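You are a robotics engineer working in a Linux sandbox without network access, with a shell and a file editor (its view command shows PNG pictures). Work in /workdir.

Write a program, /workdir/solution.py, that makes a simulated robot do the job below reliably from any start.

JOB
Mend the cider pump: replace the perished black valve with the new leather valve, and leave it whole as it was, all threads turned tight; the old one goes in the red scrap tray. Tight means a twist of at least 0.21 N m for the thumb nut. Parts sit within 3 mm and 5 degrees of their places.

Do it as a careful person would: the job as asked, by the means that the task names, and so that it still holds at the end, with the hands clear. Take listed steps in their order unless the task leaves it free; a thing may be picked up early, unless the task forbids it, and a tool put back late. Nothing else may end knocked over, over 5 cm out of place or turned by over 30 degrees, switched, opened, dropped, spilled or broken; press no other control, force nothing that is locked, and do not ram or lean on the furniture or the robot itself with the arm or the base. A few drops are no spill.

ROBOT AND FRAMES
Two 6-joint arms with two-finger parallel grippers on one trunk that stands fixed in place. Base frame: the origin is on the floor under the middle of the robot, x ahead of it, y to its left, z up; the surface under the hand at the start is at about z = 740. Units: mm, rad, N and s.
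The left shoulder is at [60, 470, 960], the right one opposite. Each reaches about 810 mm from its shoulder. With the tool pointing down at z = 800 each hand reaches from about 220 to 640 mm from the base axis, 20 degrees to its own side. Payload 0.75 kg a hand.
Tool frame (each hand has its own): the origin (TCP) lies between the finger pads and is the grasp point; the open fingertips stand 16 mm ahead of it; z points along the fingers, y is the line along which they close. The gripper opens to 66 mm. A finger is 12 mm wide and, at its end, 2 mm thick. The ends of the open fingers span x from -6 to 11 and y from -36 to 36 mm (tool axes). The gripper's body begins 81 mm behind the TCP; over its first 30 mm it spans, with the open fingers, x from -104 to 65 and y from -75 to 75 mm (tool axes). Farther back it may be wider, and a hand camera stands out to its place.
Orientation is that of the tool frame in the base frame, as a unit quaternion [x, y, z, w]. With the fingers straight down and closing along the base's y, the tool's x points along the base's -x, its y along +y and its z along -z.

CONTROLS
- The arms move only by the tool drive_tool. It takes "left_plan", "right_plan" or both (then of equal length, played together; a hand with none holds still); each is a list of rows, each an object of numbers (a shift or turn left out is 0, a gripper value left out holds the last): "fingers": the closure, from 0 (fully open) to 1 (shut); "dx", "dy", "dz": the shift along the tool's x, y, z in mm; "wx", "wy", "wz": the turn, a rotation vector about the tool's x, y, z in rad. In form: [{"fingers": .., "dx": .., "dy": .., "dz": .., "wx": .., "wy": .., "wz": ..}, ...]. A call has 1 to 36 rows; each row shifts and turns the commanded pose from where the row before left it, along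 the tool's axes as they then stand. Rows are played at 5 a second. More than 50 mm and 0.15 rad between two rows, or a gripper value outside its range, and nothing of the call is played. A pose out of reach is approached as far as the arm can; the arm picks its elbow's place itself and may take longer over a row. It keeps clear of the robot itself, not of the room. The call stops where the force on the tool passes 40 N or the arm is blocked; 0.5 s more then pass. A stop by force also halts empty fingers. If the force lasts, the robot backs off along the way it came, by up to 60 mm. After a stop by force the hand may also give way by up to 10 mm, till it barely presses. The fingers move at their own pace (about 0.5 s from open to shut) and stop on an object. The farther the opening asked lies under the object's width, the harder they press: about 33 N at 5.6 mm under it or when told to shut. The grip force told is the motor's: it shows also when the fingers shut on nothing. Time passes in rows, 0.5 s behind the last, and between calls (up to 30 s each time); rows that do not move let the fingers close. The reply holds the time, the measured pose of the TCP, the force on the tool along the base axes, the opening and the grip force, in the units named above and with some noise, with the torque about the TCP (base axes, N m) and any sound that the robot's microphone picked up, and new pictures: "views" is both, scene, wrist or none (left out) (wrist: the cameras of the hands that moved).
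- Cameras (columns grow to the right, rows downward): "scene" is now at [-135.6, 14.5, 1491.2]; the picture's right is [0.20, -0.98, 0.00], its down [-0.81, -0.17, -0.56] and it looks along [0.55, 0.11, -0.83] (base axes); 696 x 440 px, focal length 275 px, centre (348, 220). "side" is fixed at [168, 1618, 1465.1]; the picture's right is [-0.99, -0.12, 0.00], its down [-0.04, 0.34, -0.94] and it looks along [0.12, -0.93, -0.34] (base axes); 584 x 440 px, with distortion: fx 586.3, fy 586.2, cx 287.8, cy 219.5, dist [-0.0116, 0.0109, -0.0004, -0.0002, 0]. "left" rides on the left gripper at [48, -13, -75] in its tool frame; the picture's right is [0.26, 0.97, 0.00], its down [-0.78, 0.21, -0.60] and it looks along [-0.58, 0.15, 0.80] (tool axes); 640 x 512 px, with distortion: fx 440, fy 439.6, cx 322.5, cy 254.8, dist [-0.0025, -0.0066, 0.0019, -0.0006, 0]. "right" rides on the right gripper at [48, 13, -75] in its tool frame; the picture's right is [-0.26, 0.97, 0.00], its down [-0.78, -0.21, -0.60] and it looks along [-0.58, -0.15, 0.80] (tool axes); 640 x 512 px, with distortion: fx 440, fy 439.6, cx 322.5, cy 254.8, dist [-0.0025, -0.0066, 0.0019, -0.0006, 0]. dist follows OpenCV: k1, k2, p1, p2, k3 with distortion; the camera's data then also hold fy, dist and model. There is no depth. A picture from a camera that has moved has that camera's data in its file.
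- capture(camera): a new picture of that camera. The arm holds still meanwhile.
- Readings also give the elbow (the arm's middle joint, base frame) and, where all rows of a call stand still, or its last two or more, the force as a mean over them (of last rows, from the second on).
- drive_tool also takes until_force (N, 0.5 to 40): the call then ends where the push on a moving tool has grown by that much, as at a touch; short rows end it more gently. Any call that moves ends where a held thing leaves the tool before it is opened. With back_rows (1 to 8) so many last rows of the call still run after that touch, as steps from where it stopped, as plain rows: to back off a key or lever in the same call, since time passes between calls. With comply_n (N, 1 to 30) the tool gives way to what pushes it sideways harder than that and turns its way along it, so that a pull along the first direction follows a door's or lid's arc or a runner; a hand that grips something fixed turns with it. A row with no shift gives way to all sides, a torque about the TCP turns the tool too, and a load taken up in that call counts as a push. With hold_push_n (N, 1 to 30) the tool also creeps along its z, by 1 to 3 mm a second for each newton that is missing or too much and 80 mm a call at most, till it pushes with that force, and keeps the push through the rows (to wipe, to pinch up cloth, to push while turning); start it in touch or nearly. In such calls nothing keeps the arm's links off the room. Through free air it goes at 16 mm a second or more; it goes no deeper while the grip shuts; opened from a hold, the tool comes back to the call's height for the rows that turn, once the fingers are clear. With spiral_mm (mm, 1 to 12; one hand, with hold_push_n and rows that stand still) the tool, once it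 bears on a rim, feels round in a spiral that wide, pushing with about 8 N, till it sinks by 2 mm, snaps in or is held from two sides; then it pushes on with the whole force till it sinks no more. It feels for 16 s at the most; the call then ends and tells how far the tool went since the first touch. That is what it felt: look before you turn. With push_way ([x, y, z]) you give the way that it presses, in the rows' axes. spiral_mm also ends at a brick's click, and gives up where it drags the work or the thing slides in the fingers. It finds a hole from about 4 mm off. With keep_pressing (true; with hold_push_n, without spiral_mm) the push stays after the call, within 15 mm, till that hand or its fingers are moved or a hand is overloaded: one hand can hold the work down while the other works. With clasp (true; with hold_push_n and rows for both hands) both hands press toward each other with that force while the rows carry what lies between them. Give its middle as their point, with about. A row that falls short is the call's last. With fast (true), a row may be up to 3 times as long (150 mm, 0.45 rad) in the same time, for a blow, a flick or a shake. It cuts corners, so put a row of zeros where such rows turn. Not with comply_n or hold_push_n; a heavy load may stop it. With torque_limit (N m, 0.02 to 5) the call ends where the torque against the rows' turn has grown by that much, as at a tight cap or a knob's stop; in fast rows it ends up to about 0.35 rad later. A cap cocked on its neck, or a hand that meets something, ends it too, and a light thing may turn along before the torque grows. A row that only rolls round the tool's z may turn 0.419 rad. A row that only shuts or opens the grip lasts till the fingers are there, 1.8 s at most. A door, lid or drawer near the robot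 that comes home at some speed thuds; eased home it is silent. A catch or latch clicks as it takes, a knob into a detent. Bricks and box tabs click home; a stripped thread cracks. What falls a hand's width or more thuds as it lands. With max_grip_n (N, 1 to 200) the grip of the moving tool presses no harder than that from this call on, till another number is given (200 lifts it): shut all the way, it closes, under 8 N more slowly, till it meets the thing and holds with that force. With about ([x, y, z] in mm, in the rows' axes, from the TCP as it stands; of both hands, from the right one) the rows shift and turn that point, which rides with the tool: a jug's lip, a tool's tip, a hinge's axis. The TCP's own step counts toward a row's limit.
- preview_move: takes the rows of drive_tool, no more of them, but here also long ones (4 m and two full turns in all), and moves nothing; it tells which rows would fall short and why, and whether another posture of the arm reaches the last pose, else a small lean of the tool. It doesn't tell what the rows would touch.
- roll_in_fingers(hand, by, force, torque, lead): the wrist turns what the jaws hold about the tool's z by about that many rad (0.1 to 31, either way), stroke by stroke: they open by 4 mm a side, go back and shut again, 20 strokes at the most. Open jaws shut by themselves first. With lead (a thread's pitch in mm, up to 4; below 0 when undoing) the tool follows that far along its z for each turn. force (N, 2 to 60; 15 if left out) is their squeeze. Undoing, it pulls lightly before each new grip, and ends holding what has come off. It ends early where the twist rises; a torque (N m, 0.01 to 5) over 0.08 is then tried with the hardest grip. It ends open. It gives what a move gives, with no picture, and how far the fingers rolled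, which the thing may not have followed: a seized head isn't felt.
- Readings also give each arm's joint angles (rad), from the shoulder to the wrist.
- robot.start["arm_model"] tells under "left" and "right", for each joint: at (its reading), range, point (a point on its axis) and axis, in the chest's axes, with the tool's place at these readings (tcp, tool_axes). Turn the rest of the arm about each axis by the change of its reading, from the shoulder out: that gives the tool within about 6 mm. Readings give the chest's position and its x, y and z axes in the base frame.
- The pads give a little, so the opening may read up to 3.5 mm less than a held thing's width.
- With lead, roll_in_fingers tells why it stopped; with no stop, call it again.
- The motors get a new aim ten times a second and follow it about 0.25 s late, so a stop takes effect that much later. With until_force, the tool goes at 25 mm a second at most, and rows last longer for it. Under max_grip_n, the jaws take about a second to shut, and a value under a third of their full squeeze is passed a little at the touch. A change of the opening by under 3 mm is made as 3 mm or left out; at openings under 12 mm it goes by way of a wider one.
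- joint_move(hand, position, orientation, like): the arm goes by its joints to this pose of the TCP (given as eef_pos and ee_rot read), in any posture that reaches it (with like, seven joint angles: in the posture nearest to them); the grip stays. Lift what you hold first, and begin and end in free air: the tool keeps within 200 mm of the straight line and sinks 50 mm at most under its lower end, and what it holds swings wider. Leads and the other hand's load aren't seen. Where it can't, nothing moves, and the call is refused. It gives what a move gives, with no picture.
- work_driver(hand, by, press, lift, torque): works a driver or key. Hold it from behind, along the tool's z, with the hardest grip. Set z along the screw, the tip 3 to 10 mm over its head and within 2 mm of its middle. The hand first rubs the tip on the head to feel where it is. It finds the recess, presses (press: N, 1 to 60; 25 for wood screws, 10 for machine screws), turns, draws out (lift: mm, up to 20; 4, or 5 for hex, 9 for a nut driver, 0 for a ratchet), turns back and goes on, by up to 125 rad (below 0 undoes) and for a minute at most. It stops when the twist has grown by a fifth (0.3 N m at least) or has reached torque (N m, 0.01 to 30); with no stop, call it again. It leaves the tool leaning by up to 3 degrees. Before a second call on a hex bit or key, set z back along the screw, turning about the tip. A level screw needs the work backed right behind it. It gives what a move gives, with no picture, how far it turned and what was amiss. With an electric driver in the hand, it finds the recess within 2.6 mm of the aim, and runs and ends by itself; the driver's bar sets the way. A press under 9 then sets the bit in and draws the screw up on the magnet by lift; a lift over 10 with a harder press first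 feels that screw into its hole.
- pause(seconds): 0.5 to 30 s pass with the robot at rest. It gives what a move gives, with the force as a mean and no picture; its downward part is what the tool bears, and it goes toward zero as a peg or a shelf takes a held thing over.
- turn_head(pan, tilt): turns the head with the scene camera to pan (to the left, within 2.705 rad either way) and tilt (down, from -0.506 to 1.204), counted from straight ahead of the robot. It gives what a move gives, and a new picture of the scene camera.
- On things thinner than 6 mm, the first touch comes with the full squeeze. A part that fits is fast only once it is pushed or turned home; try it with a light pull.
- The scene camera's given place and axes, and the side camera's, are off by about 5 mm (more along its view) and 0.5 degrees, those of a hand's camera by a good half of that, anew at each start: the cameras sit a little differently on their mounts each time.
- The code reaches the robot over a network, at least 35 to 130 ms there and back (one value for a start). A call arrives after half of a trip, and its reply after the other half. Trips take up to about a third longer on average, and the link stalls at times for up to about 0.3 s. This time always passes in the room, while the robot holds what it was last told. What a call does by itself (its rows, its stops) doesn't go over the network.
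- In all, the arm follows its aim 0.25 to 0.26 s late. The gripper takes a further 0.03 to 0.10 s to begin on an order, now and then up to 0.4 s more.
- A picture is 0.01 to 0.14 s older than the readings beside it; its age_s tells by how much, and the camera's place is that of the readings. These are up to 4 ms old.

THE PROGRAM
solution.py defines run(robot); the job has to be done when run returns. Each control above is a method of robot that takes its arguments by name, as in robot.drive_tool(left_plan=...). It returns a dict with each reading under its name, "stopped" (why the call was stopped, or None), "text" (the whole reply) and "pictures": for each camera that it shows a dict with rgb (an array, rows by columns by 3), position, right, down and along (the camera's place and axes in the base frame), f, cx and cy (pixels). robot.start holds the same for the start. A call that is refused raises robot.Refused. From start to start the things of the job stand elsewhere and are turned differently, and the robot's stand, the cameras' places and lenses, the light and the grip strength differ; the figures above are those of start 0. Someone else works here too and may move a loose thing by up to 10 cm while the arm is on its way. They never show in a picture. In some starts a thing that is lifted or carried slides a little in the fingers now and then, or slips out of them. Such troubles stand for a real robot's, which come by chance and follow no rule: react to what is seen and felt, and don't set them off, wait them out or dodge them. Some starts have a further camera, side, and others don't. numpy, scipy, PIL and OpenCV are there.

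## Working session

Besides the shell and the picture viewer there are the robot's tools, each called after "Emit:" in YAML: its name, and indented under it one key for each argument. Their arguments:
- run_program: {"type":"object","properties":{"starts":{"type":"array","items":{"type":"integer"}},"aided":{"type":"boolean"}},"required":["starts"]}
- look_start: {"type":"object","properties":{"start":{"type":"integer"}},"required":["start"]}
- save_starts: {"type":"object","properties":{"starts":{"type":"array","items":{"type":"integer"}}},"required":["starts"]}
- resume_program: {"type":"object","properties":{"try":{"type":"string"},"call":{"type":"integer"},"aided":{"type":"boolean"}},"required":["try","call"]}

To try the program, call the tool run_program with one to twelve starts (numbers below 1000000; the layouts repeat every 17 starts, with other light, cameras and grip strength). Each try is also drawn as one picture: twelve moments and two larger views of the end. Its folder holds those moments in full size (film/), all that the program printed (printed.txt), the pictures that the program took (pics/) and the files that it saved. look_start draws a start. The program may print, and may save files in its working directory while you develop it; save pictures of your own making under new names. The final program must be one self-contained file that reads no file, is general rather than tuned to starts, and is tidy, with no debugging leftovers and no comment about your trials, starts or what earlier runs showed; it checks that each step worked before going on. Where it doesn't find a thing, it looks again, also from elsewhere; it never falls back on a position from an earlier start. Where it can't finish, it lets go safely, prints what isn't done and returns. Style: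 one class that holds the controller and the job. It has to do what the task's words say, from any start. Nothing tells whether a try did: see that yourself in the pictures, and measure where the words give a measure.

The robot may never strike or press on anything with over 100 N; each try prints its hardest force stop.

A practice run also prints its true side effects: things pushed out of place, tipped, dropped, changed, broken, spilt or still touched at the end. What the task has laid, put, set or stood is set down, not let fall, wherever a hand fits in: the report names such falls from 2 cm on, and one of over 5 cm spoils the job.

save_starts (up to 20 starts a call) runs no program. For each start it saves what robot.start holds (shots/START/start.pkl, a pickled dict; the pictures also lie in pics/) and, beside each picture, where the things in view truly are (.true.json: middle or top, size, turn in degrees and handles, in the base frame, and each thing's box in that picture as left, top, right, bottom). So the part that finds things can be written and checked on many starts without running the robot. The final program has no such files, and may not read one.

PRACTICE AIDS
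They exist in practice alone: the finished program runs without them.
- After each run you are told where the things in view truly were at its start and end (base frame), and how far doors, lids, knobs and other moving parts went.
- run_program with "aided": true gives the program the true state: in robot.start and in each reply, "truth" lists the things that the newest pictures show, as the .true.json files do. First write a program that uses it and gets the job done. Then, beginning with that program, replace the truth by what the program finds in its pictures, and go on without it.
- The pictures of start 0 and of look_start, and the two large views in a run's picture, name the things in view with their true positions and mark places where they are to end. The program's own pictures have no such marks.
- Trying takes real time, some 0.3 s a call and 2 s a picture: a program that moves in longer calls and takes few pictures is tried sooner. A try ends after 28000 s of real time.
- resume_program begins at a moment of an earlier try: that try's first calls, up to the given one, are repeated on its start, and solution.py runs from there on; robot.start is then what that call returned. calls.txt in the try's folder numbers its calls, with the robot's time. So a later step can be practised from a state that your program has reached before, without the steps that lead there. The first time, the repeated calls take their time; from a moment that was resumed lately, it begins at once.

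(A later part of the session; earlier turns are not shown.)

```bash
cd /workdir && ls && wc -l src/*.py && cat mk.sh
```

```text
V.pkl
__pycache__
dbg.py
dev.py
e1.py
errs.pkl
errs2.pkl
exp.py
exp_base.py
fing.pkl
lay.py
mk.sh
mock.py
mont.py
pics
rep.py
runs
shots
show.py
solution.py
src
src_c5
src_old
start0
t1.py
t10.py
t11.py
t12.py
t13.py
t14.py
t15.py
t16.py
t17.py
t18.py
t19.py
t2.py
t20.py
t21.py
t22.py
t23.py
t24.py
t25.py
t26.py
t27.py
t28.py
t29.py
t3.py
t30.py
t4.py
t5.py
t6.py
t7.py
t8.py
t9.py
trk.py
v
x1.py
x2.py
   76 src/a_geom.py
  144 src/b_solid.py
   73 src/c_parts.py
  273 src/d_view.py
  159 src/e_arm.py
   63 src/f_body.py
  212 src/m_core.py
  137 src/n_world.py
  164 src/o_plan.py
  401 src/p_job.py
    4 src/z_run.py
 1706 total
#!/bin/sh
# mk.sh: final program; mk.sh dev [LAST [RUN STEP]]: with the logging subclass, stopping before step LAST, resuming at STEP of RUN
cd /workdir
if [ "$1" = dev ]; then
 cat src/[a-y]_*.py dev.py > solution.py
 echo "LAST=${2:-None}" >> solution.py
 if [ -n "$3" ]; then echo "RESUME=('$3',$4)" >> solution.py; grep "STEP $4 " runs/$3/dev.txt; else echo "RESUME=None" >> solution.py; fi
else cat src/[a-z]_*.py > solution.py; fi
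python3 -m py_compile solution.py
```

```bash
cd /workdir && cat src/a_geom.py src/b_solid.py src/c_parts.py
```

```text
from itertools import product
from types import SimpleNamespace as Record

import cv2
import numpy as np
from scipy.optimize import least_squares
from scipy.spatial.transform import Rotation

# ---------------------------------------------------------------- geometry

TABLE = 740.0
BENCH = ((200.0, 620.0), (-560.0, 560.0))  # the x and y of the table that the hands can get at
UP = np.array([0.0, 0.0, 1.0])


def turn(vector):
    return Rotation.from_rotvec(np.array(vector, float)).as_matrix()


def turn_of(matrix):
    return Rotation.from_matrix(matrix[:3, :3]).as_rotvec()


def frame(position=(0, 0, 0), rotation=None):
    pose = np.eye(4)
    pose[:3, 3] = position
    if rotation is not None:
        pose[:3, :3] = rotation
    return pose


def inverse(pose):
    return frame(-pose[:3, :3].T @ pose[:3, 3], pose[:3, :3].T)


def apply(pose, points):
    return np.asarray(points, float) @ pose[:3, :3].T + pose[:3, 3]


def unit(vector):
    vector = np.asarray(vector, float)
    return vector / (np.linalg.norm(vector, axis=-1, keepdims=True) + 1e-12)


def wrap(angle):
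    return (angle + np.pi) % (2 * np.pi) - np.pi


def heading(vector):
    return float(np.arctan2(vector[1], vector[0]))


def level(angle):
    return np.array([np.cos(angle), np.sin(angle), 0.0])


def aligning(a, b):
    """The least rotation that takes direction a to direction b."""
    axis = np.cross(unit(a), unit(b))
    return turn(unit(axis) * np.arctan2(np.linalg.norm(axis), unit(a) @ unit(b)))


def nudged(pose, step, pivot):
    """The pose shifted by step[:3] and turned by step[3:] about the pivot, in the outer axes."""
    rotation = turn(step[3:])
    return frame(pivot + step[:3] + rotation @ (pose[:3, 3] - pivot), rotation @ pose[:3, :3])


def standing(x, y, z, yaw=0.0):
    return frame((x, y, z), turn(UP * yaw))


def backed(tool, back=0.0, up=0.0):
    """The tool's pose drawn back along its fingers and raised."""
    return frame(UP * up - tool[:3, 2] * back) @ tool


# ---------------------------------------------------------------- solids and their outlines

def round_solid(stuff, radius, low, high, x=0.0, y=0.0, top=None, bore=0.0, rims='lh'):
    """An upright cylinder, cone or tube; rims names those of its low and high rims that show."""
    return Record(stuff=stuff, place=frame((x, y, low)), half=None, radius=radius, bore=bore,
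                  top=radius if top is None else top, length=high - low, rims=rims)


def pipe(stuff, radius, start, end, rims=''):
    way = np.subtract(end, start)
    return Record(stuff=stuff, place=frame(start, aligning(UP, way)), half=None, radius=radius,
                  bore=0.0, top=radius, length=np.linalg.norm(way), rims=rims)


def block(stuff, length, width, low, high, x=0.0, y=0.0, rims='lhs'):
    """A box; rims names those of its low, high and side edges that show."""
    return Record(stuff=stuff, place=frame((x, y, (low + high) / 2)),
                  half=np.array([length, width, high - low]) / 2, rims=rims)


def placed(solids, pose):
    return [Record(**{**vars(solid), 'place': pose @ solid.place}) for solid in solids]


def middle_of(solids):
    return np.mean([solid.place[:3, 3] for solid in solids], 0)


def entry(solid, origin, rays):
    """Where each ray origin + t * ray enters the solid (t; inf where it misses)."""
    back = inverse(solid.place)
    o, d = apply(back, origin), rays @ back[:3, :3].T + 1e-9
    if solid.half is not None:
        a, b = (-solid.half - o) / d, (solid.half - o) / d
        near, far = np.minimum(a, b).max(1), np.maximum(a, b).min(1)
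        return np.where((near < far) & (near > 0), near, np.inf)

    def crossing(radius, slope):
        r = radius + slope * o[2]
        qa = d[:, 0] ** 2 + d[:, 1] ** 2 - (slope * d[:, 2]) ** 2
        qb = o[0] * d[:, 0] + o[1] * d[:, 1] - slope * r * d[:, 2]
        square = qb ** 2 - qa * (o[0] ** 2 + o[1] ** 2 - r ** 2)
        root = np.sqrt(np.where(square > 0, square, np.nan))
        return (-qb - root) / qa, (-qb + root) / qa

    slope = (solid.top - solid.radius) / solid.length
    a, b = -o[2] / d[:, 2], (solid.length - o[2]) / d[:, 2]
    near, far = np.minimum(a, b), np.maximum(a, b)
    at = o + near[:, None] * d
    across = np.hypot(at[:, 0], at[:, 1])
    first = np.where((across <= solid.radius + slope * at[:, 2]) & (across >= solid.bore), near, np.inf)
    walls = [crossing(solid.radius, slope)[0]] + ([crossing(solid.bore, 0.0)[1]] if solid.bore else [])
    for wall in walls:
        first = np.where((wall > near) & (wall < far) & (wall < first), wall, first)
    return np.where(first > 0, first, np.inf)


def cast(scene, origin, rays):
    """The nearest hit of each ray among (solids, pose) pairs, and the stuff that it is made of."""
    depth, stuff = np.full(len(rays), np.inf), np.zeros(len(rays), int)
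    for solids, pose in scene:
        back = inverse(pose)
        o, d = apply(back, origin), rays @ back[:3, :3].T
        for solid in solids:
            t = entry(solid, o, d)
            stuff = np.where(t < depth, solid.stuff, stuff)
            depth = np.minimum(t, depth)
    return depth, stuff


def outline(solids, eye, spacing):
    """Points and tangents along the rims, edges and silhouettes of solids as seen from the eye."""
    points, tangents = [], []
    for solid in solids:
        lines, rings = [], []
        if solid.half is not None:
            for axis in range(3):
                for signs in ((1, 1), (1, -1), (-1, 1), (-1, -1)):
                    corner = np.roll((1,) + signs, axis) * solid.half
                    if ('s' if axis == 2 else 'h' if corner[2] > 0 else 'l') in solid.rims:
                        lines.append((corner, corner * np.roll((-1, 1, 1), axis)))
        else:
            o = apply(inverse(solid.place), eye)
            slope = (solid.top - solid.radius) / solid.length
            cosine = (solid.radius + slope * o[2]) / (np.hypot(o[0], o[1]) + 1e-9)
            if abs(cosine) < 1:
                for side in (-1, 1):
                    out = level(heading(o) + side * np.arccos(cosine))
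                    lines.append((out * solid.radius, out * solid.top + UP * solid.length))
            if 'l' in solid.rims:
                rings.append((solid.radius, 0.0))
            if 'h' in solid.rims:
                rings.append((solid.top, solid.length))
            if solid.bore and 'b' in solid.rims:
                rings.append((solid.bore, solid.length))
        local = [np.zeros((0, 6))]
        for a, b in lines:
            count = int(round(np.linalg.norm(b - a) / spacing))
            along = (np.arange(count)[:, None] + 0.5) / max(count, 1)
            local.append(np.hstack([a + along * (b - a), np.tile(unit(b - a), (count, 1))]))
        for radius, z in rings:
            angle = np.linspace(0, 2 * np.pi, max(10, int(2 * np.pi * radius / spacing)), endpoint=False)
            c, s = np.cos(angle), np.sin(angle)
            local.append(np.column_stack([radius * c, radius * s, z + 0 * c, -s, c, 0 * c]))
        local = np.vstack(local)
        points.append(apply(solid.place, local[:, :3]))
        tangents.append(local[:, 3:] @ solid.place[:3, :3].T)
    return np.vstack(points), np.vstack(tangents)


def distance(solids, pose, points):
    """How far each point lies outside the solids."""
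    local, least = apply(inverse(pose), points), np.full(len(points), np.inf)
    for solid in solids:
        at = (local - solid.place[:3, 3]) @ solid.place[:3, :3]
        if solid.half is not None:
            beyond = np.abs(at) - solid.half
        else:
            across = np.hypot(at[:, 0], at[:, 1])
            radius = solid.radius + (solid.top - solid.radius) * np.clip(at[:, 2] / solid.length, 0, 1)
            beyond = np.column_stack([np.maximum(across - radius, (solid.bore or -np.inf) - across),
                                      np.abs(at[:, 2] - solid.length / 2) - solid.length / 2])
        least = np.minimum(least, np.linalg.norm(np.maximum(beyond, 0), axis=1) + np.minimum(beyond.max(1), 0))
    return least


def skin(solids, spacing):
    """Points all over the faces of the solids."""
    found = []
    for solid in solids:
        if solid.half is not None:
            grid = np.stack(np.meshgrid(*[np.linspace(-half, half, int(2 * half / spacing) + 2)
                                          for half in solid.half]), -1).reshape(-1, 3)
            local = grid[(np.abs(grid) >= solid.half).any(1)]
        else:
            rings = [(solid.radius + (solid.top - solid.radius) * share, solid.length * share)
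                     for share in np.linspace(0, 1, int(solid.length / spacing) + 2)]
            rings += [(radius, z) for outer, z in ((solid.radius, 0), (solid.top, solid.length))
                      for radius in np.arange(outer - spacing, solid.bore, -spacing)]
            local = np.array([level(angle) * radius + UP * z for radius, z in rings
                              for angle in np.linspace(0, 2 * np.pi, int(6.3 * radius / spacing) + 3)[1:]])
        found.append(apply(solid.place, local))
    return np.vstack(found)

# ---------------------------------------------------------------- the parts, each about its own bottom middle
# In the foot's axes x runs along the line of the two tie rods and the spout points along -y.

OTHER, WOOD, STEEL, GREEN, COPPER, BRASS, LEATHER, RED, RUBBER = range(9)
ROD_X, ROD_TOP, THREAD_PITCH = 58.0, 163.0, 1.25

FOOT = [block(WOOD, 219, 149.3, 0.4, 26.2), block(GREEN, 138, 28, 26, 38, rims=''),
        round_solid(GREEN, 39.9, 26, 38, rims='l'), round_solid(GREEN, 39.9, 38, 42.8, top=35.5, rims=''),
        round_solid(GREEN, 35.9, 42.8, 51.6, bore=28.9, rims='lhb'), pipe(BRASS, 6.8, (0, 30, 35), (0, 72, 35))]
HEAD = [round_solid(GREEN, 28.9, 0, 9.8), round_solid(GREEN, 16.9, 9.8, 23, rims='h'),
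        pipe(BRASS, 5.5, (0, -15, 16.6), (0, -45.5, 18.2)), pipe(BRASS, 5.5, (0, -45.5, 18.2), (0, -57.2, 9.6)),
        pipe(BRASS, 5.5, (0, -57.2, 9.6), (0, -60.4, -1.5))]
GUARD = [round_solid(STEEL, 21.9, 0, 4.2, bore=17.4, rims='lhb'), round_solid(STEEL, 22, 20, 27)]
TRAY = [block(RED, 120, 120, 0, 4, rims='')]
for sign in (-1, 1):
    FOOT += [pipe(GREEN, 6.2, (-69, sign * 14, 31.9), (69, sign * 14, 31.9)),
             pipe(GREEN, 6.2, (sign * 69, -14, 31.9), (sign * 69, 14, 31.9)),
             round_solid(STEEL, 6.85, 38, 43.8, sign * ROD_X), round_solid(STEEL, 3.85, 43.8, ROD_TOP, sign * ROD_X, rims='')]
    GUARD += [block(STEEL, 4, 10, 4, 20, x=sign * 19.5, rims='s'), block(STEEL, 10, 4, 4, 20, y=sign * 19.5, rims='s')]
    HEAD += [round_solid(GREEN, 11.8, 0, 9.8, sign * ROD_X), block(GREEN, 24, 17.7, 0, 9.6, sign * 38.3)]
    TRAY += [block(RED, 4, 116, 4, 25, x=sign * 63, rims='h'), block(RED, 116, 4, 4, 25, y=sign * 63, rims='h')]
BARREL = [round_solid(COPPER, 27.8, 0, 100, rims='l')]
KNOB = [round_solid(STEEL, 5.8, -20, 0, rims=''), round_solid(WOOD, 11.9, 0, 12, rims='l'),
        round_solid(WOOD, 11.9, 12, 18, top=18, rims=''), round_solid(WOOD, 18, 18, 32, rims=''),
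        round_solid(WOOD, 18, 32, 36, top=15.5, rims=''), round_solid(WOOD, 15.5, 36, 38.5, top=5, rims='')]
NUT = [round_solid(BRASS, 9, 0, 6.4, rims='l'), round_solid(BRASS, 14, 6.4, 17.7, bore=4, rims='lhb')]
NEW_VALVE = [round_solid(LEATHER, 27, 0, 4, rims='h'), round_solid(BRASS, 12, 4, 18)]
OLD_VALVE = [round_solid(RUBBER, 27, 0, 4, rims='h'), round_solid(RUBBER, 12, 4, 18, rims='h')]
DISH = [round_solid(OTHER, 76, 0, 12, bore=48)]
ROBOT = [block(OTHER, 600, 1400, 700, 832, x=-110)] + [round_solid(OTHER, 70, 832, 1050, 60, y) for y in (-470, 470)]


def part(solids, quality=0.5, colour=0.4, yaws=(0.0,), **grip):
    """A part counts as seen from that quality and colour of fit on, and is sought at those yaws.

    It is gripped with the pad point (tool axes) on its axis at height, from jaws opened to opening, which then
    read within widths. The tool has one of the leans, comes in from the standoff, and frees the part by a lift."""
    points = skin(solids, 9.0)
    return Record(solids=solids, skin=points, radius=np.hypot(*points.T[:2]).max(), top=points[:, 2].max(),
                  quality=quality, colour=colour, yaws=yaws, **grip)


NUT_GRIP = dict(pad=(0, 0, 8), height=12, opening=38, widths=(22, 30), leans=(0, 0.2, 0.4, 0.55), lift=20,
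                standoff=32)
VALVE_GRIP = dict(pad=(2, 0, 12), height=13, opening=40, widths=(18, 27), leans=(0.6, 0.75, 0.9, 0.3, 0), lift=32,
                  standoff=50)
NUTS = ('first nut', 'second nut')
PARTS = {
    'foot': part(FOOT, colour=0.3, yaws=np.arange(-12, 0) * np.pi / 12),
    'tray': part(TRAY, quality=0.45, yaws=np.arange(6) * np.pi / 12),
    'head': part(HEAD, colour=0.0), 'knob': part(KNOB), 'dish': part(DISH),
    'barrel': part(BARREL, colour=0.2, pad=(0, 0, 5), height=67, opening=66, widths=(50, 58),
                   leans=(1.22, 1.12, 1.35), lift=40, standoff=55),
    'guard': part(GUARD, quality=0.6, yaws=np.arange(4) * np.pi / 8, pad=(2, 0, 6), height=23.5, opening=58, widths=(39, 48), leans=(0.6, 0.75, 0.9), lift=30,
                  standoff=50),
    'old valve': part(OLD_VALVE, quality=0.3, **VALVE_GRIP),
    'new valve': part(NEW_VALVE, quality=0.6, colour=0.3, **VALVE_GRIP),
    **{name: part(NUT, quality=0.55, colour=0.2, **NUT_GRIP) for name in NUTS}}

# Where each part belongs: on which other part, and at which place in that part's axes.
SEATS = {'old valve': ('foot', frame((0, 0, 42))), 'guard': ('foot', frame((0, 0, 46))),
         'barrel': ('foot', frame((0, 0, 46))), 'head': ('barrel', frame((0, 0, 100))),
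         'knob': ('head', frame((0, 0, 40))),
         NUTS[0]: ('foot', frame((-ROD_X, 0, 156))), NUTS[1]: ('foot', frame((ROD_X, 0, 156)))}
SUNK_KNOB = frame((0, 0, 23))
TRAY_FLOOR = frame((0, 0, 4))


def grasp(name, way, lean):
    """The tool's pose, in the part's axes, that grips it from that heading and with that lean."""
    axes = aimed(way, lean)
    return frame(UP * PARTS[name].height - axes @ PARTS[name].pad, axes)
```

```bash
cd /workdir && cat src/e_arm.py src/f_body.py src/m_core.py
```

```text
# ---------------------------------------------------------------- the arms

DOWN = np.diag([-1.0, 1.0, -1.0])
MOVING = [0, 1, 3, 4, 5, 6]


def aimed(way, lean):
    """The tool's axes when it leans from straight down toward the heading way, the jaws closing level."""
    return turn(UP * way) @ turn((0, -lean, 0)) @ DOWN


def make_arm(model, chest):
    """The six moving joints of an arm, as they stand at the model's readings, in the base frame."""
    points = apply(chest, np.array(model['point'])[MOVING])
    return Record(at=np.array(model['at'])[MOVING], limits=np.array(model['range'])[MOVING], points=points,
                  axes=unit(np.array(model['axis'])[MOVING] @ chest[:3, :3].T), shoulder=points[1],
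                  tool=chest @ frame(model['tcp'], Rotation.from_matrix(np.array(model['tool_axes']).T).as_matrix()))


def forward(arm, joints):
    """The tool's pose, the joints' points, and how the TCP shifts and the tool turns with each joint."""
    total, points, axes = np.eye(4), [], []
    turns = Rotation.from_rotvec(arm.axes * (joints - arm.at)[:, None]).as_matrix()
    for point, axis, rotation in zip(arm.points, arm.axes, turns):
        points.append(apply(total, point))
        axes.append(total[:3, :3] @ axis)
        total = total @ frame(point - rotation @ point, rotation)
    tool = total @ arm.tool
    return tool, np.array(points), np.hstack([np.cross(axes, tool[:3, 3] - points), axes]).T


def angle_about(axis, a, b):
    return np.arctan2(axis @ np.cross(a, b), a @ b - (a @ axis) * (b @ axis))


def solve(arm, pose):
    """The joints for a pose, elbow up and wrist bent forward; None if it is out of reach."""
    shoulder, elbow, wrist = arm.points[1], arm.points[2], arm.points[4]
    goal = apply(pose @ inverse(arm.tool), wrist) - shoulder
    upper, fore = elbow - shoulder, wrist - elbow
    cosine = (goal @ goal - upper @ upper - fore @ fore) / (2 * np.linalg.norm(upper) * np.linalg.norm(fore))
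    if abs(cosine) >= 1:
        return None
    change = np.zeros(6)
    change[2] = np.arccos(cosine) - angle_about(arm.axes[2], upper, fore)
    change[0] = angle_about(arm.axes[0], wrist - shoulder, goal)
    change[1] = angle_about(arm.axes[1], upper + turn(arm.axes[2] * change[2]) @ fore,
                            turn(-arm.axes[0] * change[0]) @ goal)
    rest = (turn(arm.axes[0] * change[0]) @ turn(arm.axes[1] * (change[1] + change[2]))).T
    rest = rest @ pose[:3, :3] @ arm.tool[:3, :3].T
    along, pointing = unit(fore), arm.tool[:3, 2]
    change[4] = np.arccos(np.clip(along @ rest @ pointing, -1, 1)) - angle_about(arm.axes[4], along, pointing)
    change[3] = angle_about(arm.axes[3], pointing, rest @ pointing)
    rest = (turn(arm.axes[3] * change[3]) @ turn(arm.axes[4] * change[4])).T @ rest
    change[5] = angle_about(arm.axes[5], arm.tool[:3, 0], rest @ arm.tool[:3, 0])
    return wrap(arm.at + change)


def ease(arm, joints):
    """How far (rad) the joints are from their stops, a straight elbow and a straight wrist."""
    if joints is None:
        return -1.0
    return min(np.min(joints - arm.limits[:, 0]), np.min(arm.limits[:, 1] - joints),
               joints[2] - 0.27, joints[4] - 0.2)


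# The tool truly lies off its reading by offsets of the joints, of the arm's stand and of the tool's flange.
ERROR_SPREAD = np.r_[[0.007] * 3, [0.035] * 3, [0.003] * 12, [5.0] * 3, [0.01] * 3, [1.5] * 3, [0.006] * 3]
ERROR_REST = np.r_[[0.7] * 3, [0.004] * 3]


def carried(offset):
    """How a small shift and turn of a body at one point shows at another point, offset from it."""
    link = np.eye(6)
    link[:3, 3:] = np.cross(np.eye(3), offset).T
    return link


def error_terms(arm, joints):
    tool, _, slopes = forward(arm, joints)
    return np.hstack([slopes, slopes * np.sin(joints), slopes * np.cos(joints),
                      carried(tool[:3, 3] - arm.shoulder), np.kron(np.eye(2), tool[:3, :3])])


# A joint trails its aim by a sag, plus its play in the way that it goes, plus a jerk of chance (rad).
# The terms of that lag are, in sixes: an offset of the commanded pose; and for each joint a passing offset,
# its sag per N m of the arm's weight and of a load, its least play, and its further play per N m.
LAG_MEAN = np.ravel([[0] * 6, [0] * 6, (0, 3.2, 1.5, 7, 2, 0), (0, 9.1, 12, 47, 28, 0), (2.7, 3, 1, 4, 4, 2.5),
                     (0, 1.8, 1.7, 0, 0, 0)]) / 1000
LAG_SPREAD = np.ravel([(4000, 4000, 7000, 14, 14, 10), [2.5] * 6, (0, 0.8, 1, 4, 4, 0), (0, 2, 3, 10, 7, 0),
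                       (0.7, 2, 1.5, 1, 1, 0.8), (0, 0.4, 0.5, 0, 0, 0)]) / 1000
JERK = np.array([0.002, 0.003, 0.003, 0.0025, 0.003, 0.003])
JOINT_SETS = np.array([[number >> joint & 1 for joint in range(6)] for number in range(1, 64)], bool)


def lag_terms(arm, joints, pivot, pull):
    """How the sag and the play of each joint depend on the terms, while the hand pulls upward with that force."""
    tool, points, slopes = forward(arm, joints)
    elbow, wrist, hand, tip = (np.cross(slopes[3:].T, spot - points)[:, 2] / 1000
                               for spot in (points[2], points[4], apply(tool, UP * -110), tool[:3, 3]))
    weight, load = 6.9 * elbow * (np.arange(6) < 2) + 2.9 * wrist + 8.8 * hand, pull * tip
    offset = np.linalg.solve(slopes, carried(tool[:3, 3] - pivot))
    return (np.hstack([offset, np.eye(6), np.diag(weight), np.diag(load), np.zeros((6, 12))]),
            np.hstack([np.zeros((6, 24)), np.eye(6), np.diag(np.abs(weight + 2 * load))]))


def forget(motors, first, kept):
    """Keeps only a share of what is known about six terms of the lag."""
    keep = np.ones(len(LAG_MEAN))
    keep[first:first + 6] = kept
    motors.lag = LAG_MEAN + keep * (motors.lag - LAG_MEAN)
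    motors.doubt = motors.doubt * np.outer(keep, keep) + np.diag((1 - keep ** 2) * LAG_SPREAD ** 2)


def gap(pose, goal, point):
    """The shift of a point that rides with the pose, and the turn, that lead to the goal."""
    return np.r_[apply(goal, point) - apply(pose, point), turn_of(goal @ inverse(pose))]


def between(poses, step, angle):
    """The poses with so many more between them that no piece is longer than the step and the angle."""
    dense = poses[:1]
    for a, b in zip(poses, poses[1:]):
        shift, twist = b[:3, 3] - a[:3, 3], turn_of(inverse(a) @ b)
        count = int(max(1, np.ceil(np.linalg.norm(shift) / step), np.ceil(np.linalg.norm(twist) / angle)))
        dense += [frame(a[:3, 3] + shift * share, a[:3, :3] @ turn(twist * share))
                  for share in np.arange(1, count + 1) / count]
    return dense


def paced(arm, path, pace):
    """The joint path cut into rows of about pace mm, shorter at both ends."""
    tools = [forward(arm, joints)[0] for joints in path]
    lengths = [max(np.linalg.norm(b[:3, 3] - a[:3, 3]), min(300, 9 * pace) * np.linalg.norm(turn_of(inverse(a) @ b)))
               for a, b in zip(tools, tools[1:])]
    along = np.cumsum([0] + lengths) + np.arange(len(path)) * 1e-6
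    rows = np.arange(int(along[-1] / pace + 2.5))
    marks = np.cumsum(np.minimum(np.minimum(rows + 1, len(rows) - rows), 2.5))
    return np.column_stack([np.interp(marks / marks[-1] * along[-1], along, column) for column in np.array(path).T])


def rows_through(poses):
    steps = [inverse(a) @ b for a, b in zip(poses, poses[1:])]
    return [dict(zip(('dx', 'dy', 'dz', 'wx', 'wy', 'wz'), map(float, np.r_[step[:3, 3], turn_of(step)])))
            for step in steps]


def best_step(slopes, error):
    """The joint step that best takes out the error, sparing joints since each one that moves also jerks."""
    best = (np.inf, None)
    for chosen in JOINT_SETS:
        step = np.zeros(6)
        part = slopes[:, chosen]
        step[chosen] = np.linalg.solve(part.T @ part + np.eye(chosen.sum()) / 0.05 ** 2, part.T @ error)
        cost = np.sum((slopes @ step - error) ** 2) + np.sum((part * JERK[chosen]) ** 2)
        if cost < best[0]:
            best = (cost, step)
    return best[1]

# ---------------------------------------------------------------- the room that a hand takes up

# Cross sections of a finger along the tool's z: z, least and most x, least and most y beyond the half opening.
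FINGER_SECTIONS = np.array([(-76, -21, 21, 0, 24), (-62, -27, 28, 4, 24), (-46, -27, 28, 5, 23),
                            (-20, -15, 19, 3, 14), (0, -8, 13, 1, 6.5), (16.4, -2, 8, 0, 1.5)], float)
HAND_BOXES = [((-21, -75, -104), (21, 75, -74)), ((-104, -27, -142), (-50, 27, -88)),
              ((-50, -20, -136), (-21, 20, -96)), ((21, -28, -95), (62, 28, -66)),
              ((-32, -32, -160), (45, 32, -104)), ((-32, -32, -222), (32, 32, -160))]
HAND_SKIN = skin([Record(place=frame(np.add(low, high) / 2), half=np.subtract(high, low) / 2)
                  for low, high in HAND_BOXES], 9.0)


def finger_skin():
    points = []
    for z in np.linspace(FINGER_SECTIONS[0, 0], FINGER_SECTIONS[-1, 0], 19):
        x0, x1, y0, y1 = (np.interp(z, FINGER_SECTIONS[:, 0], column) for column in FINGER_SECTIONS.T[1:])
        points += [(x, y, z) for x in np.linspace(x0, x1, int((x1 - x0) / 6) + 2) for y in (y0, y1)]
        points += [(x, (y0 + y1) / 2, z) for x in (x0, x1)]
    return np.array(points)


FINGER_SKIN = finger_skin()


def hand_skin(width, tips=True):
    fingers = FINGER_SKIN if tips else FINGER_SKIN[FINGER_SKIN[:, 2] < 3]
    return np.vstack([HAND_SKIN] + [finger_points(fingers, width, side) for side in (-1, 1)])


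def room(arm, joints, tool, points, scene):
    """How much room the forearm and the points (tool axes) have, in margins, which grow away from the TCP."""
    elbow, wrist = forward(arm, joints)[1][[2, 4]]
    margins = np.r_[2 + 0.05 * np.linalg.norm(points, axis=1), [12] * 6]
    girths = np.r_[np.zeros(len(points)), [36] * 6]
    points = np.vstack([apply(tool, points), np.linspace(wrist, elbow, 6)])
    least = min(3.0, np.min((points[:, 2] - TABLE - girths) / margins))
    behind = points[:, 0] < 280
    if behind.any():
        least = min(least, np.min((distance(ROBOT, np.eye(4), points[behind]) - girths[behind]) / margins[behind]))
    for thing, pose in scene:
        away, reach = points - pose[:3, 3], girths + 3 * margins
        near = (np.hypot(away[:, 0], away[:, 1]) < thing.radius + reach) & (away[:, 2] < thing.top + reach)
        if near.any():
            least = min(least, np.min((distance(thing.solids, pose, points[near]) - girths[near]) / margins[near]))
    return least


def turned(hold, angle, upright):
    """The hold turned anticlockwise about the part's axis, or else about the tool's own."""
    return standing(0, 0, 0, angle) @ hold if upright else hold @ standing(0, 0, 0, -angle)


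def longest_run(flags):
    """Where the longest run of true flags begins, and how long it is."""
    changes = np.flatnonzero(np.diff(np.r_[0, flags, 0]))
    return max(zip(changes[::2], changes[1::2] - changes[::2]), key=lambda run: run[1], default=(0, 0))


def safest(merits):
    """Of merits all round a circle, the best one among good neighbours."""
    near = sum(np.roll(np.maximum(merits, 0), shift) * (9 - abs(shift)) for shift in range(-8, 9))
    return int(np.argmax(merits + near / 400))


# ---------------------------------------------------------------- the controller and the job

SIDES = {'left': 1, 'right': -1}
FULL_WIDTH = 66.0
FOOT_SPREAD = np.array([50, 50, 0.5])
TURNS = np.arange(-31, 32) * 0.1
# A detour goes back along the fingers, up, toward the shoulder and aside, and leans the tool outward.
SHORT_DETOURS = [(back, up, inward, 0, 0) for back, up, inward in (
    (0, 0, 0), (50, 0, 0), (0, 50, 0), (0, 15, 60), (70, 60, 0), (0, 75, 70), (0, 140, 0), (0, 130, 130), (0, 230, 40))]
WIDE_DETOURS = SHORT_DETOURS + list(product((0,), (25, 90, 170), (0, 80), (-110, 0, 110), (0, 0.4)))
LOOKOUTS = [(x, y) for x in (300, 470) for y in (-360, -60, 60, 360)]
PARKING = [(x, y) for x in range(285, 450, 32) for y in range(-440, 441, 40)]
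STROKE_LEANS = (0.0, 0.04, 0.08, 0.13, 0.19, 0.26, 0.33, 0.4, 0.5, 0.6)
TIGHT, FIRM = 0.25, 0.34
BARREL_WEIGHT = 3.6


class PumpMender:
    """Controls both arms and does the job.

    A LookupError names a part that is not as expected and has to be looked for; a RuntimeError ends the job."""

    def __init__(self, robot):
        self.robot, self.now = robot, robot.start
        chest = frame(self.now['chest position'], np.array(self.now['chest axes']).T)
        self.arms = {hand: make_arm(self.now['arm_model'][hand], chest) for hand in SIDES}
        self.motors = {hand: Record(aim=self.joints(hand), pivot=self.read(hand)[:3, 3], lag=LAG_MEAN,
                                    doubt=np.diag(LAG_SPREAD ** 2), fixed_at=self.joints(hand), resting=False)
                       for hand in SIDES}
        size = len(ERROR_SPREAD)
        self.slots = {'left': slice(0, size), 'right': slice(size, 2 * size), 'foot': slice(2 * size, None)}
        self.belief = np.zeros(2 * size + 3)
        self.doubt = np.diag(np.r_[ERROR_SPREAD, ERROR_SPREAD, FOOT_SPREAD] ** 2)
        self.mounts, self.things = {}, {}

    # ------------------------------------------------------------ where the hands are

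    def read(self, hand):
        return frame(self.now[hand + '_eef_pos'], Rotation.from_quat(self.now[hand + '_ee_rot']).as_matrix())

    def joints(self, hand):
        coarse, fine = np.array(self.now[hand + '_joint angles'])[MOVING], solve(self.arms[hand], self.read(hand))
        return fine if fine is not None and np.abs(fine - coarse).max() < 0.03 else coarse

    def width(self, hand):
        return float(self.now[hand + '_width'])

    def tool_at(self, hand, joints):
        """The best guess of the tool's true pose at these joint readings."""
        read = forward(self.arms[hand], joints)[0]
        return nudged(read, error_terms(self.arms[hand], joints) @ self.belief[self.slots[hand]], read[:3, 3])

    def tool(self, hand):
        read, terms = self.read(hand), error_terms(self.arms[hand], self.joints(hand))
        return nudged(read, terms @ self.belief[self.slots[hand]], read[:3, 3])

    def joints_for(self, hand, pose):
        """The joint readings at which the tool truly is at the pose; None if it is out of reach."""
        arm = self.arms[hand]
        joints = solve(arm, pose)
        for _ in range(3):
            if joints is not None:
                offset = error_terms(arm, joints) @ self.belief[self.slots[hand]]
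                joints = solve(arm, nudged(pose, -offset, pose[:3, 3]))
        return joints

    def learn(self, hand, seen, middle):
        """Takes a fit of the pump's foot into the belief about the hand's offsets and the foot's place."""
        foot, tool, joints = self.pose('foot'), self.tool(hand), self.joints(hand)
        drift = np.zeros(len(self.belief))
        travelled = min(1.0, 0.05 + np.linalg.norm(joints - self.motors[hand].fixed_at))
        drift[self.slots[hand]][-6:], drift[self.slots['foot']] = travelled * ERROR_REST ** 2, (0.05, 0.05, 4e-6)
        self.doubt, self.motors[hand].fixed_at = self.doubt + np.diag(drift), joints
        pivot = apply(seen.pose, middle)
        slope = np.zeros((6, len(self.belief)))
        slope[:, self.slots[hand]] = -carried(pivot - tool[:3, 3]) @ error_terms(self.arms[hand], joints)
        slope[:, self.slots['foot']] = carried(pivot - foot[:3, 3])[:, [0, 1, 5]]
        noise = 4 * np.linalg.inv(seen.weight)
        surprise = np.r_[pivot - apply(foot, middle), turn_of(seen.pose @ inverse(foot))]
        if surprise @ np.linalg.solve(slope @ self.doubt @ slope.T + noise, surprise) > 40:
            self.doubt[self.slots['foot'], self.slots['foot']] += np.diag(FOOT_SPREAD ** 2)
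        gain = self.doubt @ slope.T @ np.linalg.inv(slope @ self.doubt @ slope.T + noise)
        self.belief = self.belief + gain @ surprise
        self.doubt = self.doubt - gain @ slope @ self.doubt
        x, y, yaw = self.belief[self.slots['foot']]
        self.note('foot', 'table', standing(x, y, TABLE, yaw))

    # ------------------------------------------------------------ driving the joints

    def drive(self, hand, rows, **options):
        self.now, motors = self.robot.drive_tool(**{hand + '_plan': rows}, **options), self.motors[hand]
        motors.resting = False
        if self.now['stopped']:
            motors.aim, motors.pivot = self.joints(hand), self.read(hand)[:3, 3]
            forget(motors, 0, 0.0)
        return self.now['stopped']

    def send(self, hand, aims, **options):
        """Leads the motors' aim through the joint angles."""
        motors = self.motors[hand]
        poses = [forward(self.arms[hand], joints)[0] for joints in [motors.aim] + list(aims)]
        rows, motors.aim = rows_through(between(poses, 49.0, 0.148)), aims[-1]
        for first in range(0, len(rows), 36):
            if self.drive(hand, rows[first:first + 36], **options):
                break
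        return self.now['stopped']

    def lag_slopes(self, hand, joints, ways, pull=0.0):
        weight = BARREL_WEIGHT * (self.holder('barrel') == hand)
        sag, play = lag_terms(self.arms[hand], joints, self.motors[hand].pivot, weight + pull)
        return sag + np.reshape(ways, (-1, 1)) * play

    def aim_for(self, hand, joints, ways, pull=0.0):
        """The aim at which the joints, going in these ways, come to rest at these angles."""
        return joints + self.lag_slopes(hand, joints, ways, pull) @ self.motors[hand].lag

    def note_lag(self, hand, ways, before):
        """Learns the lag from where the joints came to rest after a free move in the given ways."""
        motors, joints = self.motors[hand], self.joints(hand)
        forget(motors, 6, np.exp(-0.03 - np.linalg.norm(joints - before)))
        slopes = self.lag_slopes(hand, joints, ways)
        for joint in np.flatnonzero(ways):
            way, slope = ways[joint], slopes[joint]
            surprise = motors.aim[joint] - joints[joint] - slope @ motors.lag
            if abs(joints[joint] - before[joint]) < 0.0012:
                surprise = way * max(way * surprise + JERK[joint], 0)
            spread = slope @ motors.doubt @ slope + JERK[joint] ** 2
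            gain = motors.doubt @ slope / max(spread, surprise ** 2 / 6)
            motors.lag = motors.lag + gain * surprise
            motors.doubt = motors.doubt - np.outer(gain, slope @ motors.doubt)

    def glide(self, hand, path, pace, free=True, pull=0.0, **options):
        """Leads the joints along the path, taking up their play; only a free move teaches their lag."""
        before = self.joints(hand)
        path = paced(self.arms[hand], [before] + path, pace)
        slack, aims = np.zeros(6), []
        for last, joints in zip([before] + list(path), path):
            slack = np.clip(slack + (joints - last) / 0.002, -1, 1)
            aims.append(self.aim_for(hand, joints, slack, pull))
        stopped = self.send(hand, aims, **options)
        if free and not stopped:
            self.note_lag(hand, np.trunc(slack), before)
        return stopped

    def straight(self, hand, start, goal):
        """The joint path that takes the tool straight to the goal; None if it leaves the arm's reach."""
        path = [self.joints_for(hand, pose) for pose in between([start, goal], 18.0, 0.1)[1:]]
        return None if any(joints is None for joints in path) else path

    def swing(self, hand, start, goal):
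        """The joint path to the goal on which all joints turn evenly."""
        first, last = self.joints_for(hand, start), self.joints_for(hand, goal)
        if first is None or last is None:
            return None
        return list(np.linspace(first, last, int(np.linalg.norm(last - first) / 0.06) + 2)[1:])

    def move(self, hand, goal, pace=12.0):
        path = self.straight(hand, self.tool(hand), goal)
        if path is None:
            raise RuntimeError(f'a pose is out of the reach of the {hand} arm')
        return self.glide(hand, path, pace)

    def edge(self, hand, goal, within, point, pull=None):
        """One small step to the goal with as few joints as will do; with a pull, the hand may meet something."""
        tool, before, scale = self.tool(hand), self.joints(hand), np.repeat(within, (2, 1, 2, 1))
        slopes = carried(tool[:3, :3] @ point) @ forward(self.arms[hand], before)[2]
        step = best_step(slopes / scale[:, None], gap(tool, goal, point) / scale)
        brink = self.aim_for(hand, before, np.sign(step), pull or 0.0)
        if not self.send(hand, [brink + 0.3 * step, brink + step]) and pull is None:
            self.note_lag(hand, np.sign(step), before)

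    def settle(self, hand, goal, within, point=(0, 0, 0), tries=8):
        """Edges the tool to the goal: within is how far the point may lie aside and up, and it may tilt and turn."""
        for _ in range(tries):
            if np.linalg.norm(gap(self.tool(hand), goal, point) / np.repeat(within, (2, 1, 2, 1))) < 1:
                break
            self.edge(hand, goal, within, point)

    def slide(self, hand, goal, point, end, force=2.0):
        """Edges straight to the height end over the goal, with up to that force where it sticks; gives the height."""
        height, stuck = -gap(self.tool(hand), goal, point)[2], 0
        way = np.sign(end - height)
        while way * (end - height) > 1 and stuck < 4:
            stride = min(4.5, way * (end - height)) + 2 * (stuck > 0)
            self.edge(hand, backed(goal, up=height + way * stride), (1, 2, 0.02, 0.02), point,
                      way * force * max(stuck - 1, 0) / 2)
            height, before = -gap(self.tool(hand), goal, point)[2], height
            stuck = stuck + 1 if way * (height - before) < 1.2 else max(stuck - 1, 0)
        return height

    def relax(self, hand):
        """Takes all push off the joints, so that they neither press nor creep."""
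        self.send(hand, [self.aim_for(hand, self.joints(hand), 0)])

    def swivel(self, hand, point, angle, press=0.0, **options):
        """Turns the tool about the upright through a point of it, pressing down with that force."""
        tool = self.tool(hand)
        path = [self.joints_for(hand, nudged(tool, np.r_[-UP * press * min(1, 4 * share), UP * angle * share],
                                             apply(tool, point))) for share in np.arange(1, 9) / 8]
        return self.glide(hand, [joints for joints in path if joints is not None], 14, False, -press, **options)

    def roll(self, hand, angle, **options):
        """Rolls the wrist alone; anticlockwise, where the tool points down."""
        count = int(abs(angle) / 0.4) + 1
        self.motors[hand].aim = self.motors[hand].aim + (0, 0, 0, 0, 0, angle)
        return self.drive(hand, [{'wz': -angle / count}] * count, **options)

    def jaws(self, hand, width):
        self.drive(hand, [{'fingers': float(np.clip(1 - width / FULL_WIDTH, 0, 1))}])
        return self.width(hand)
```

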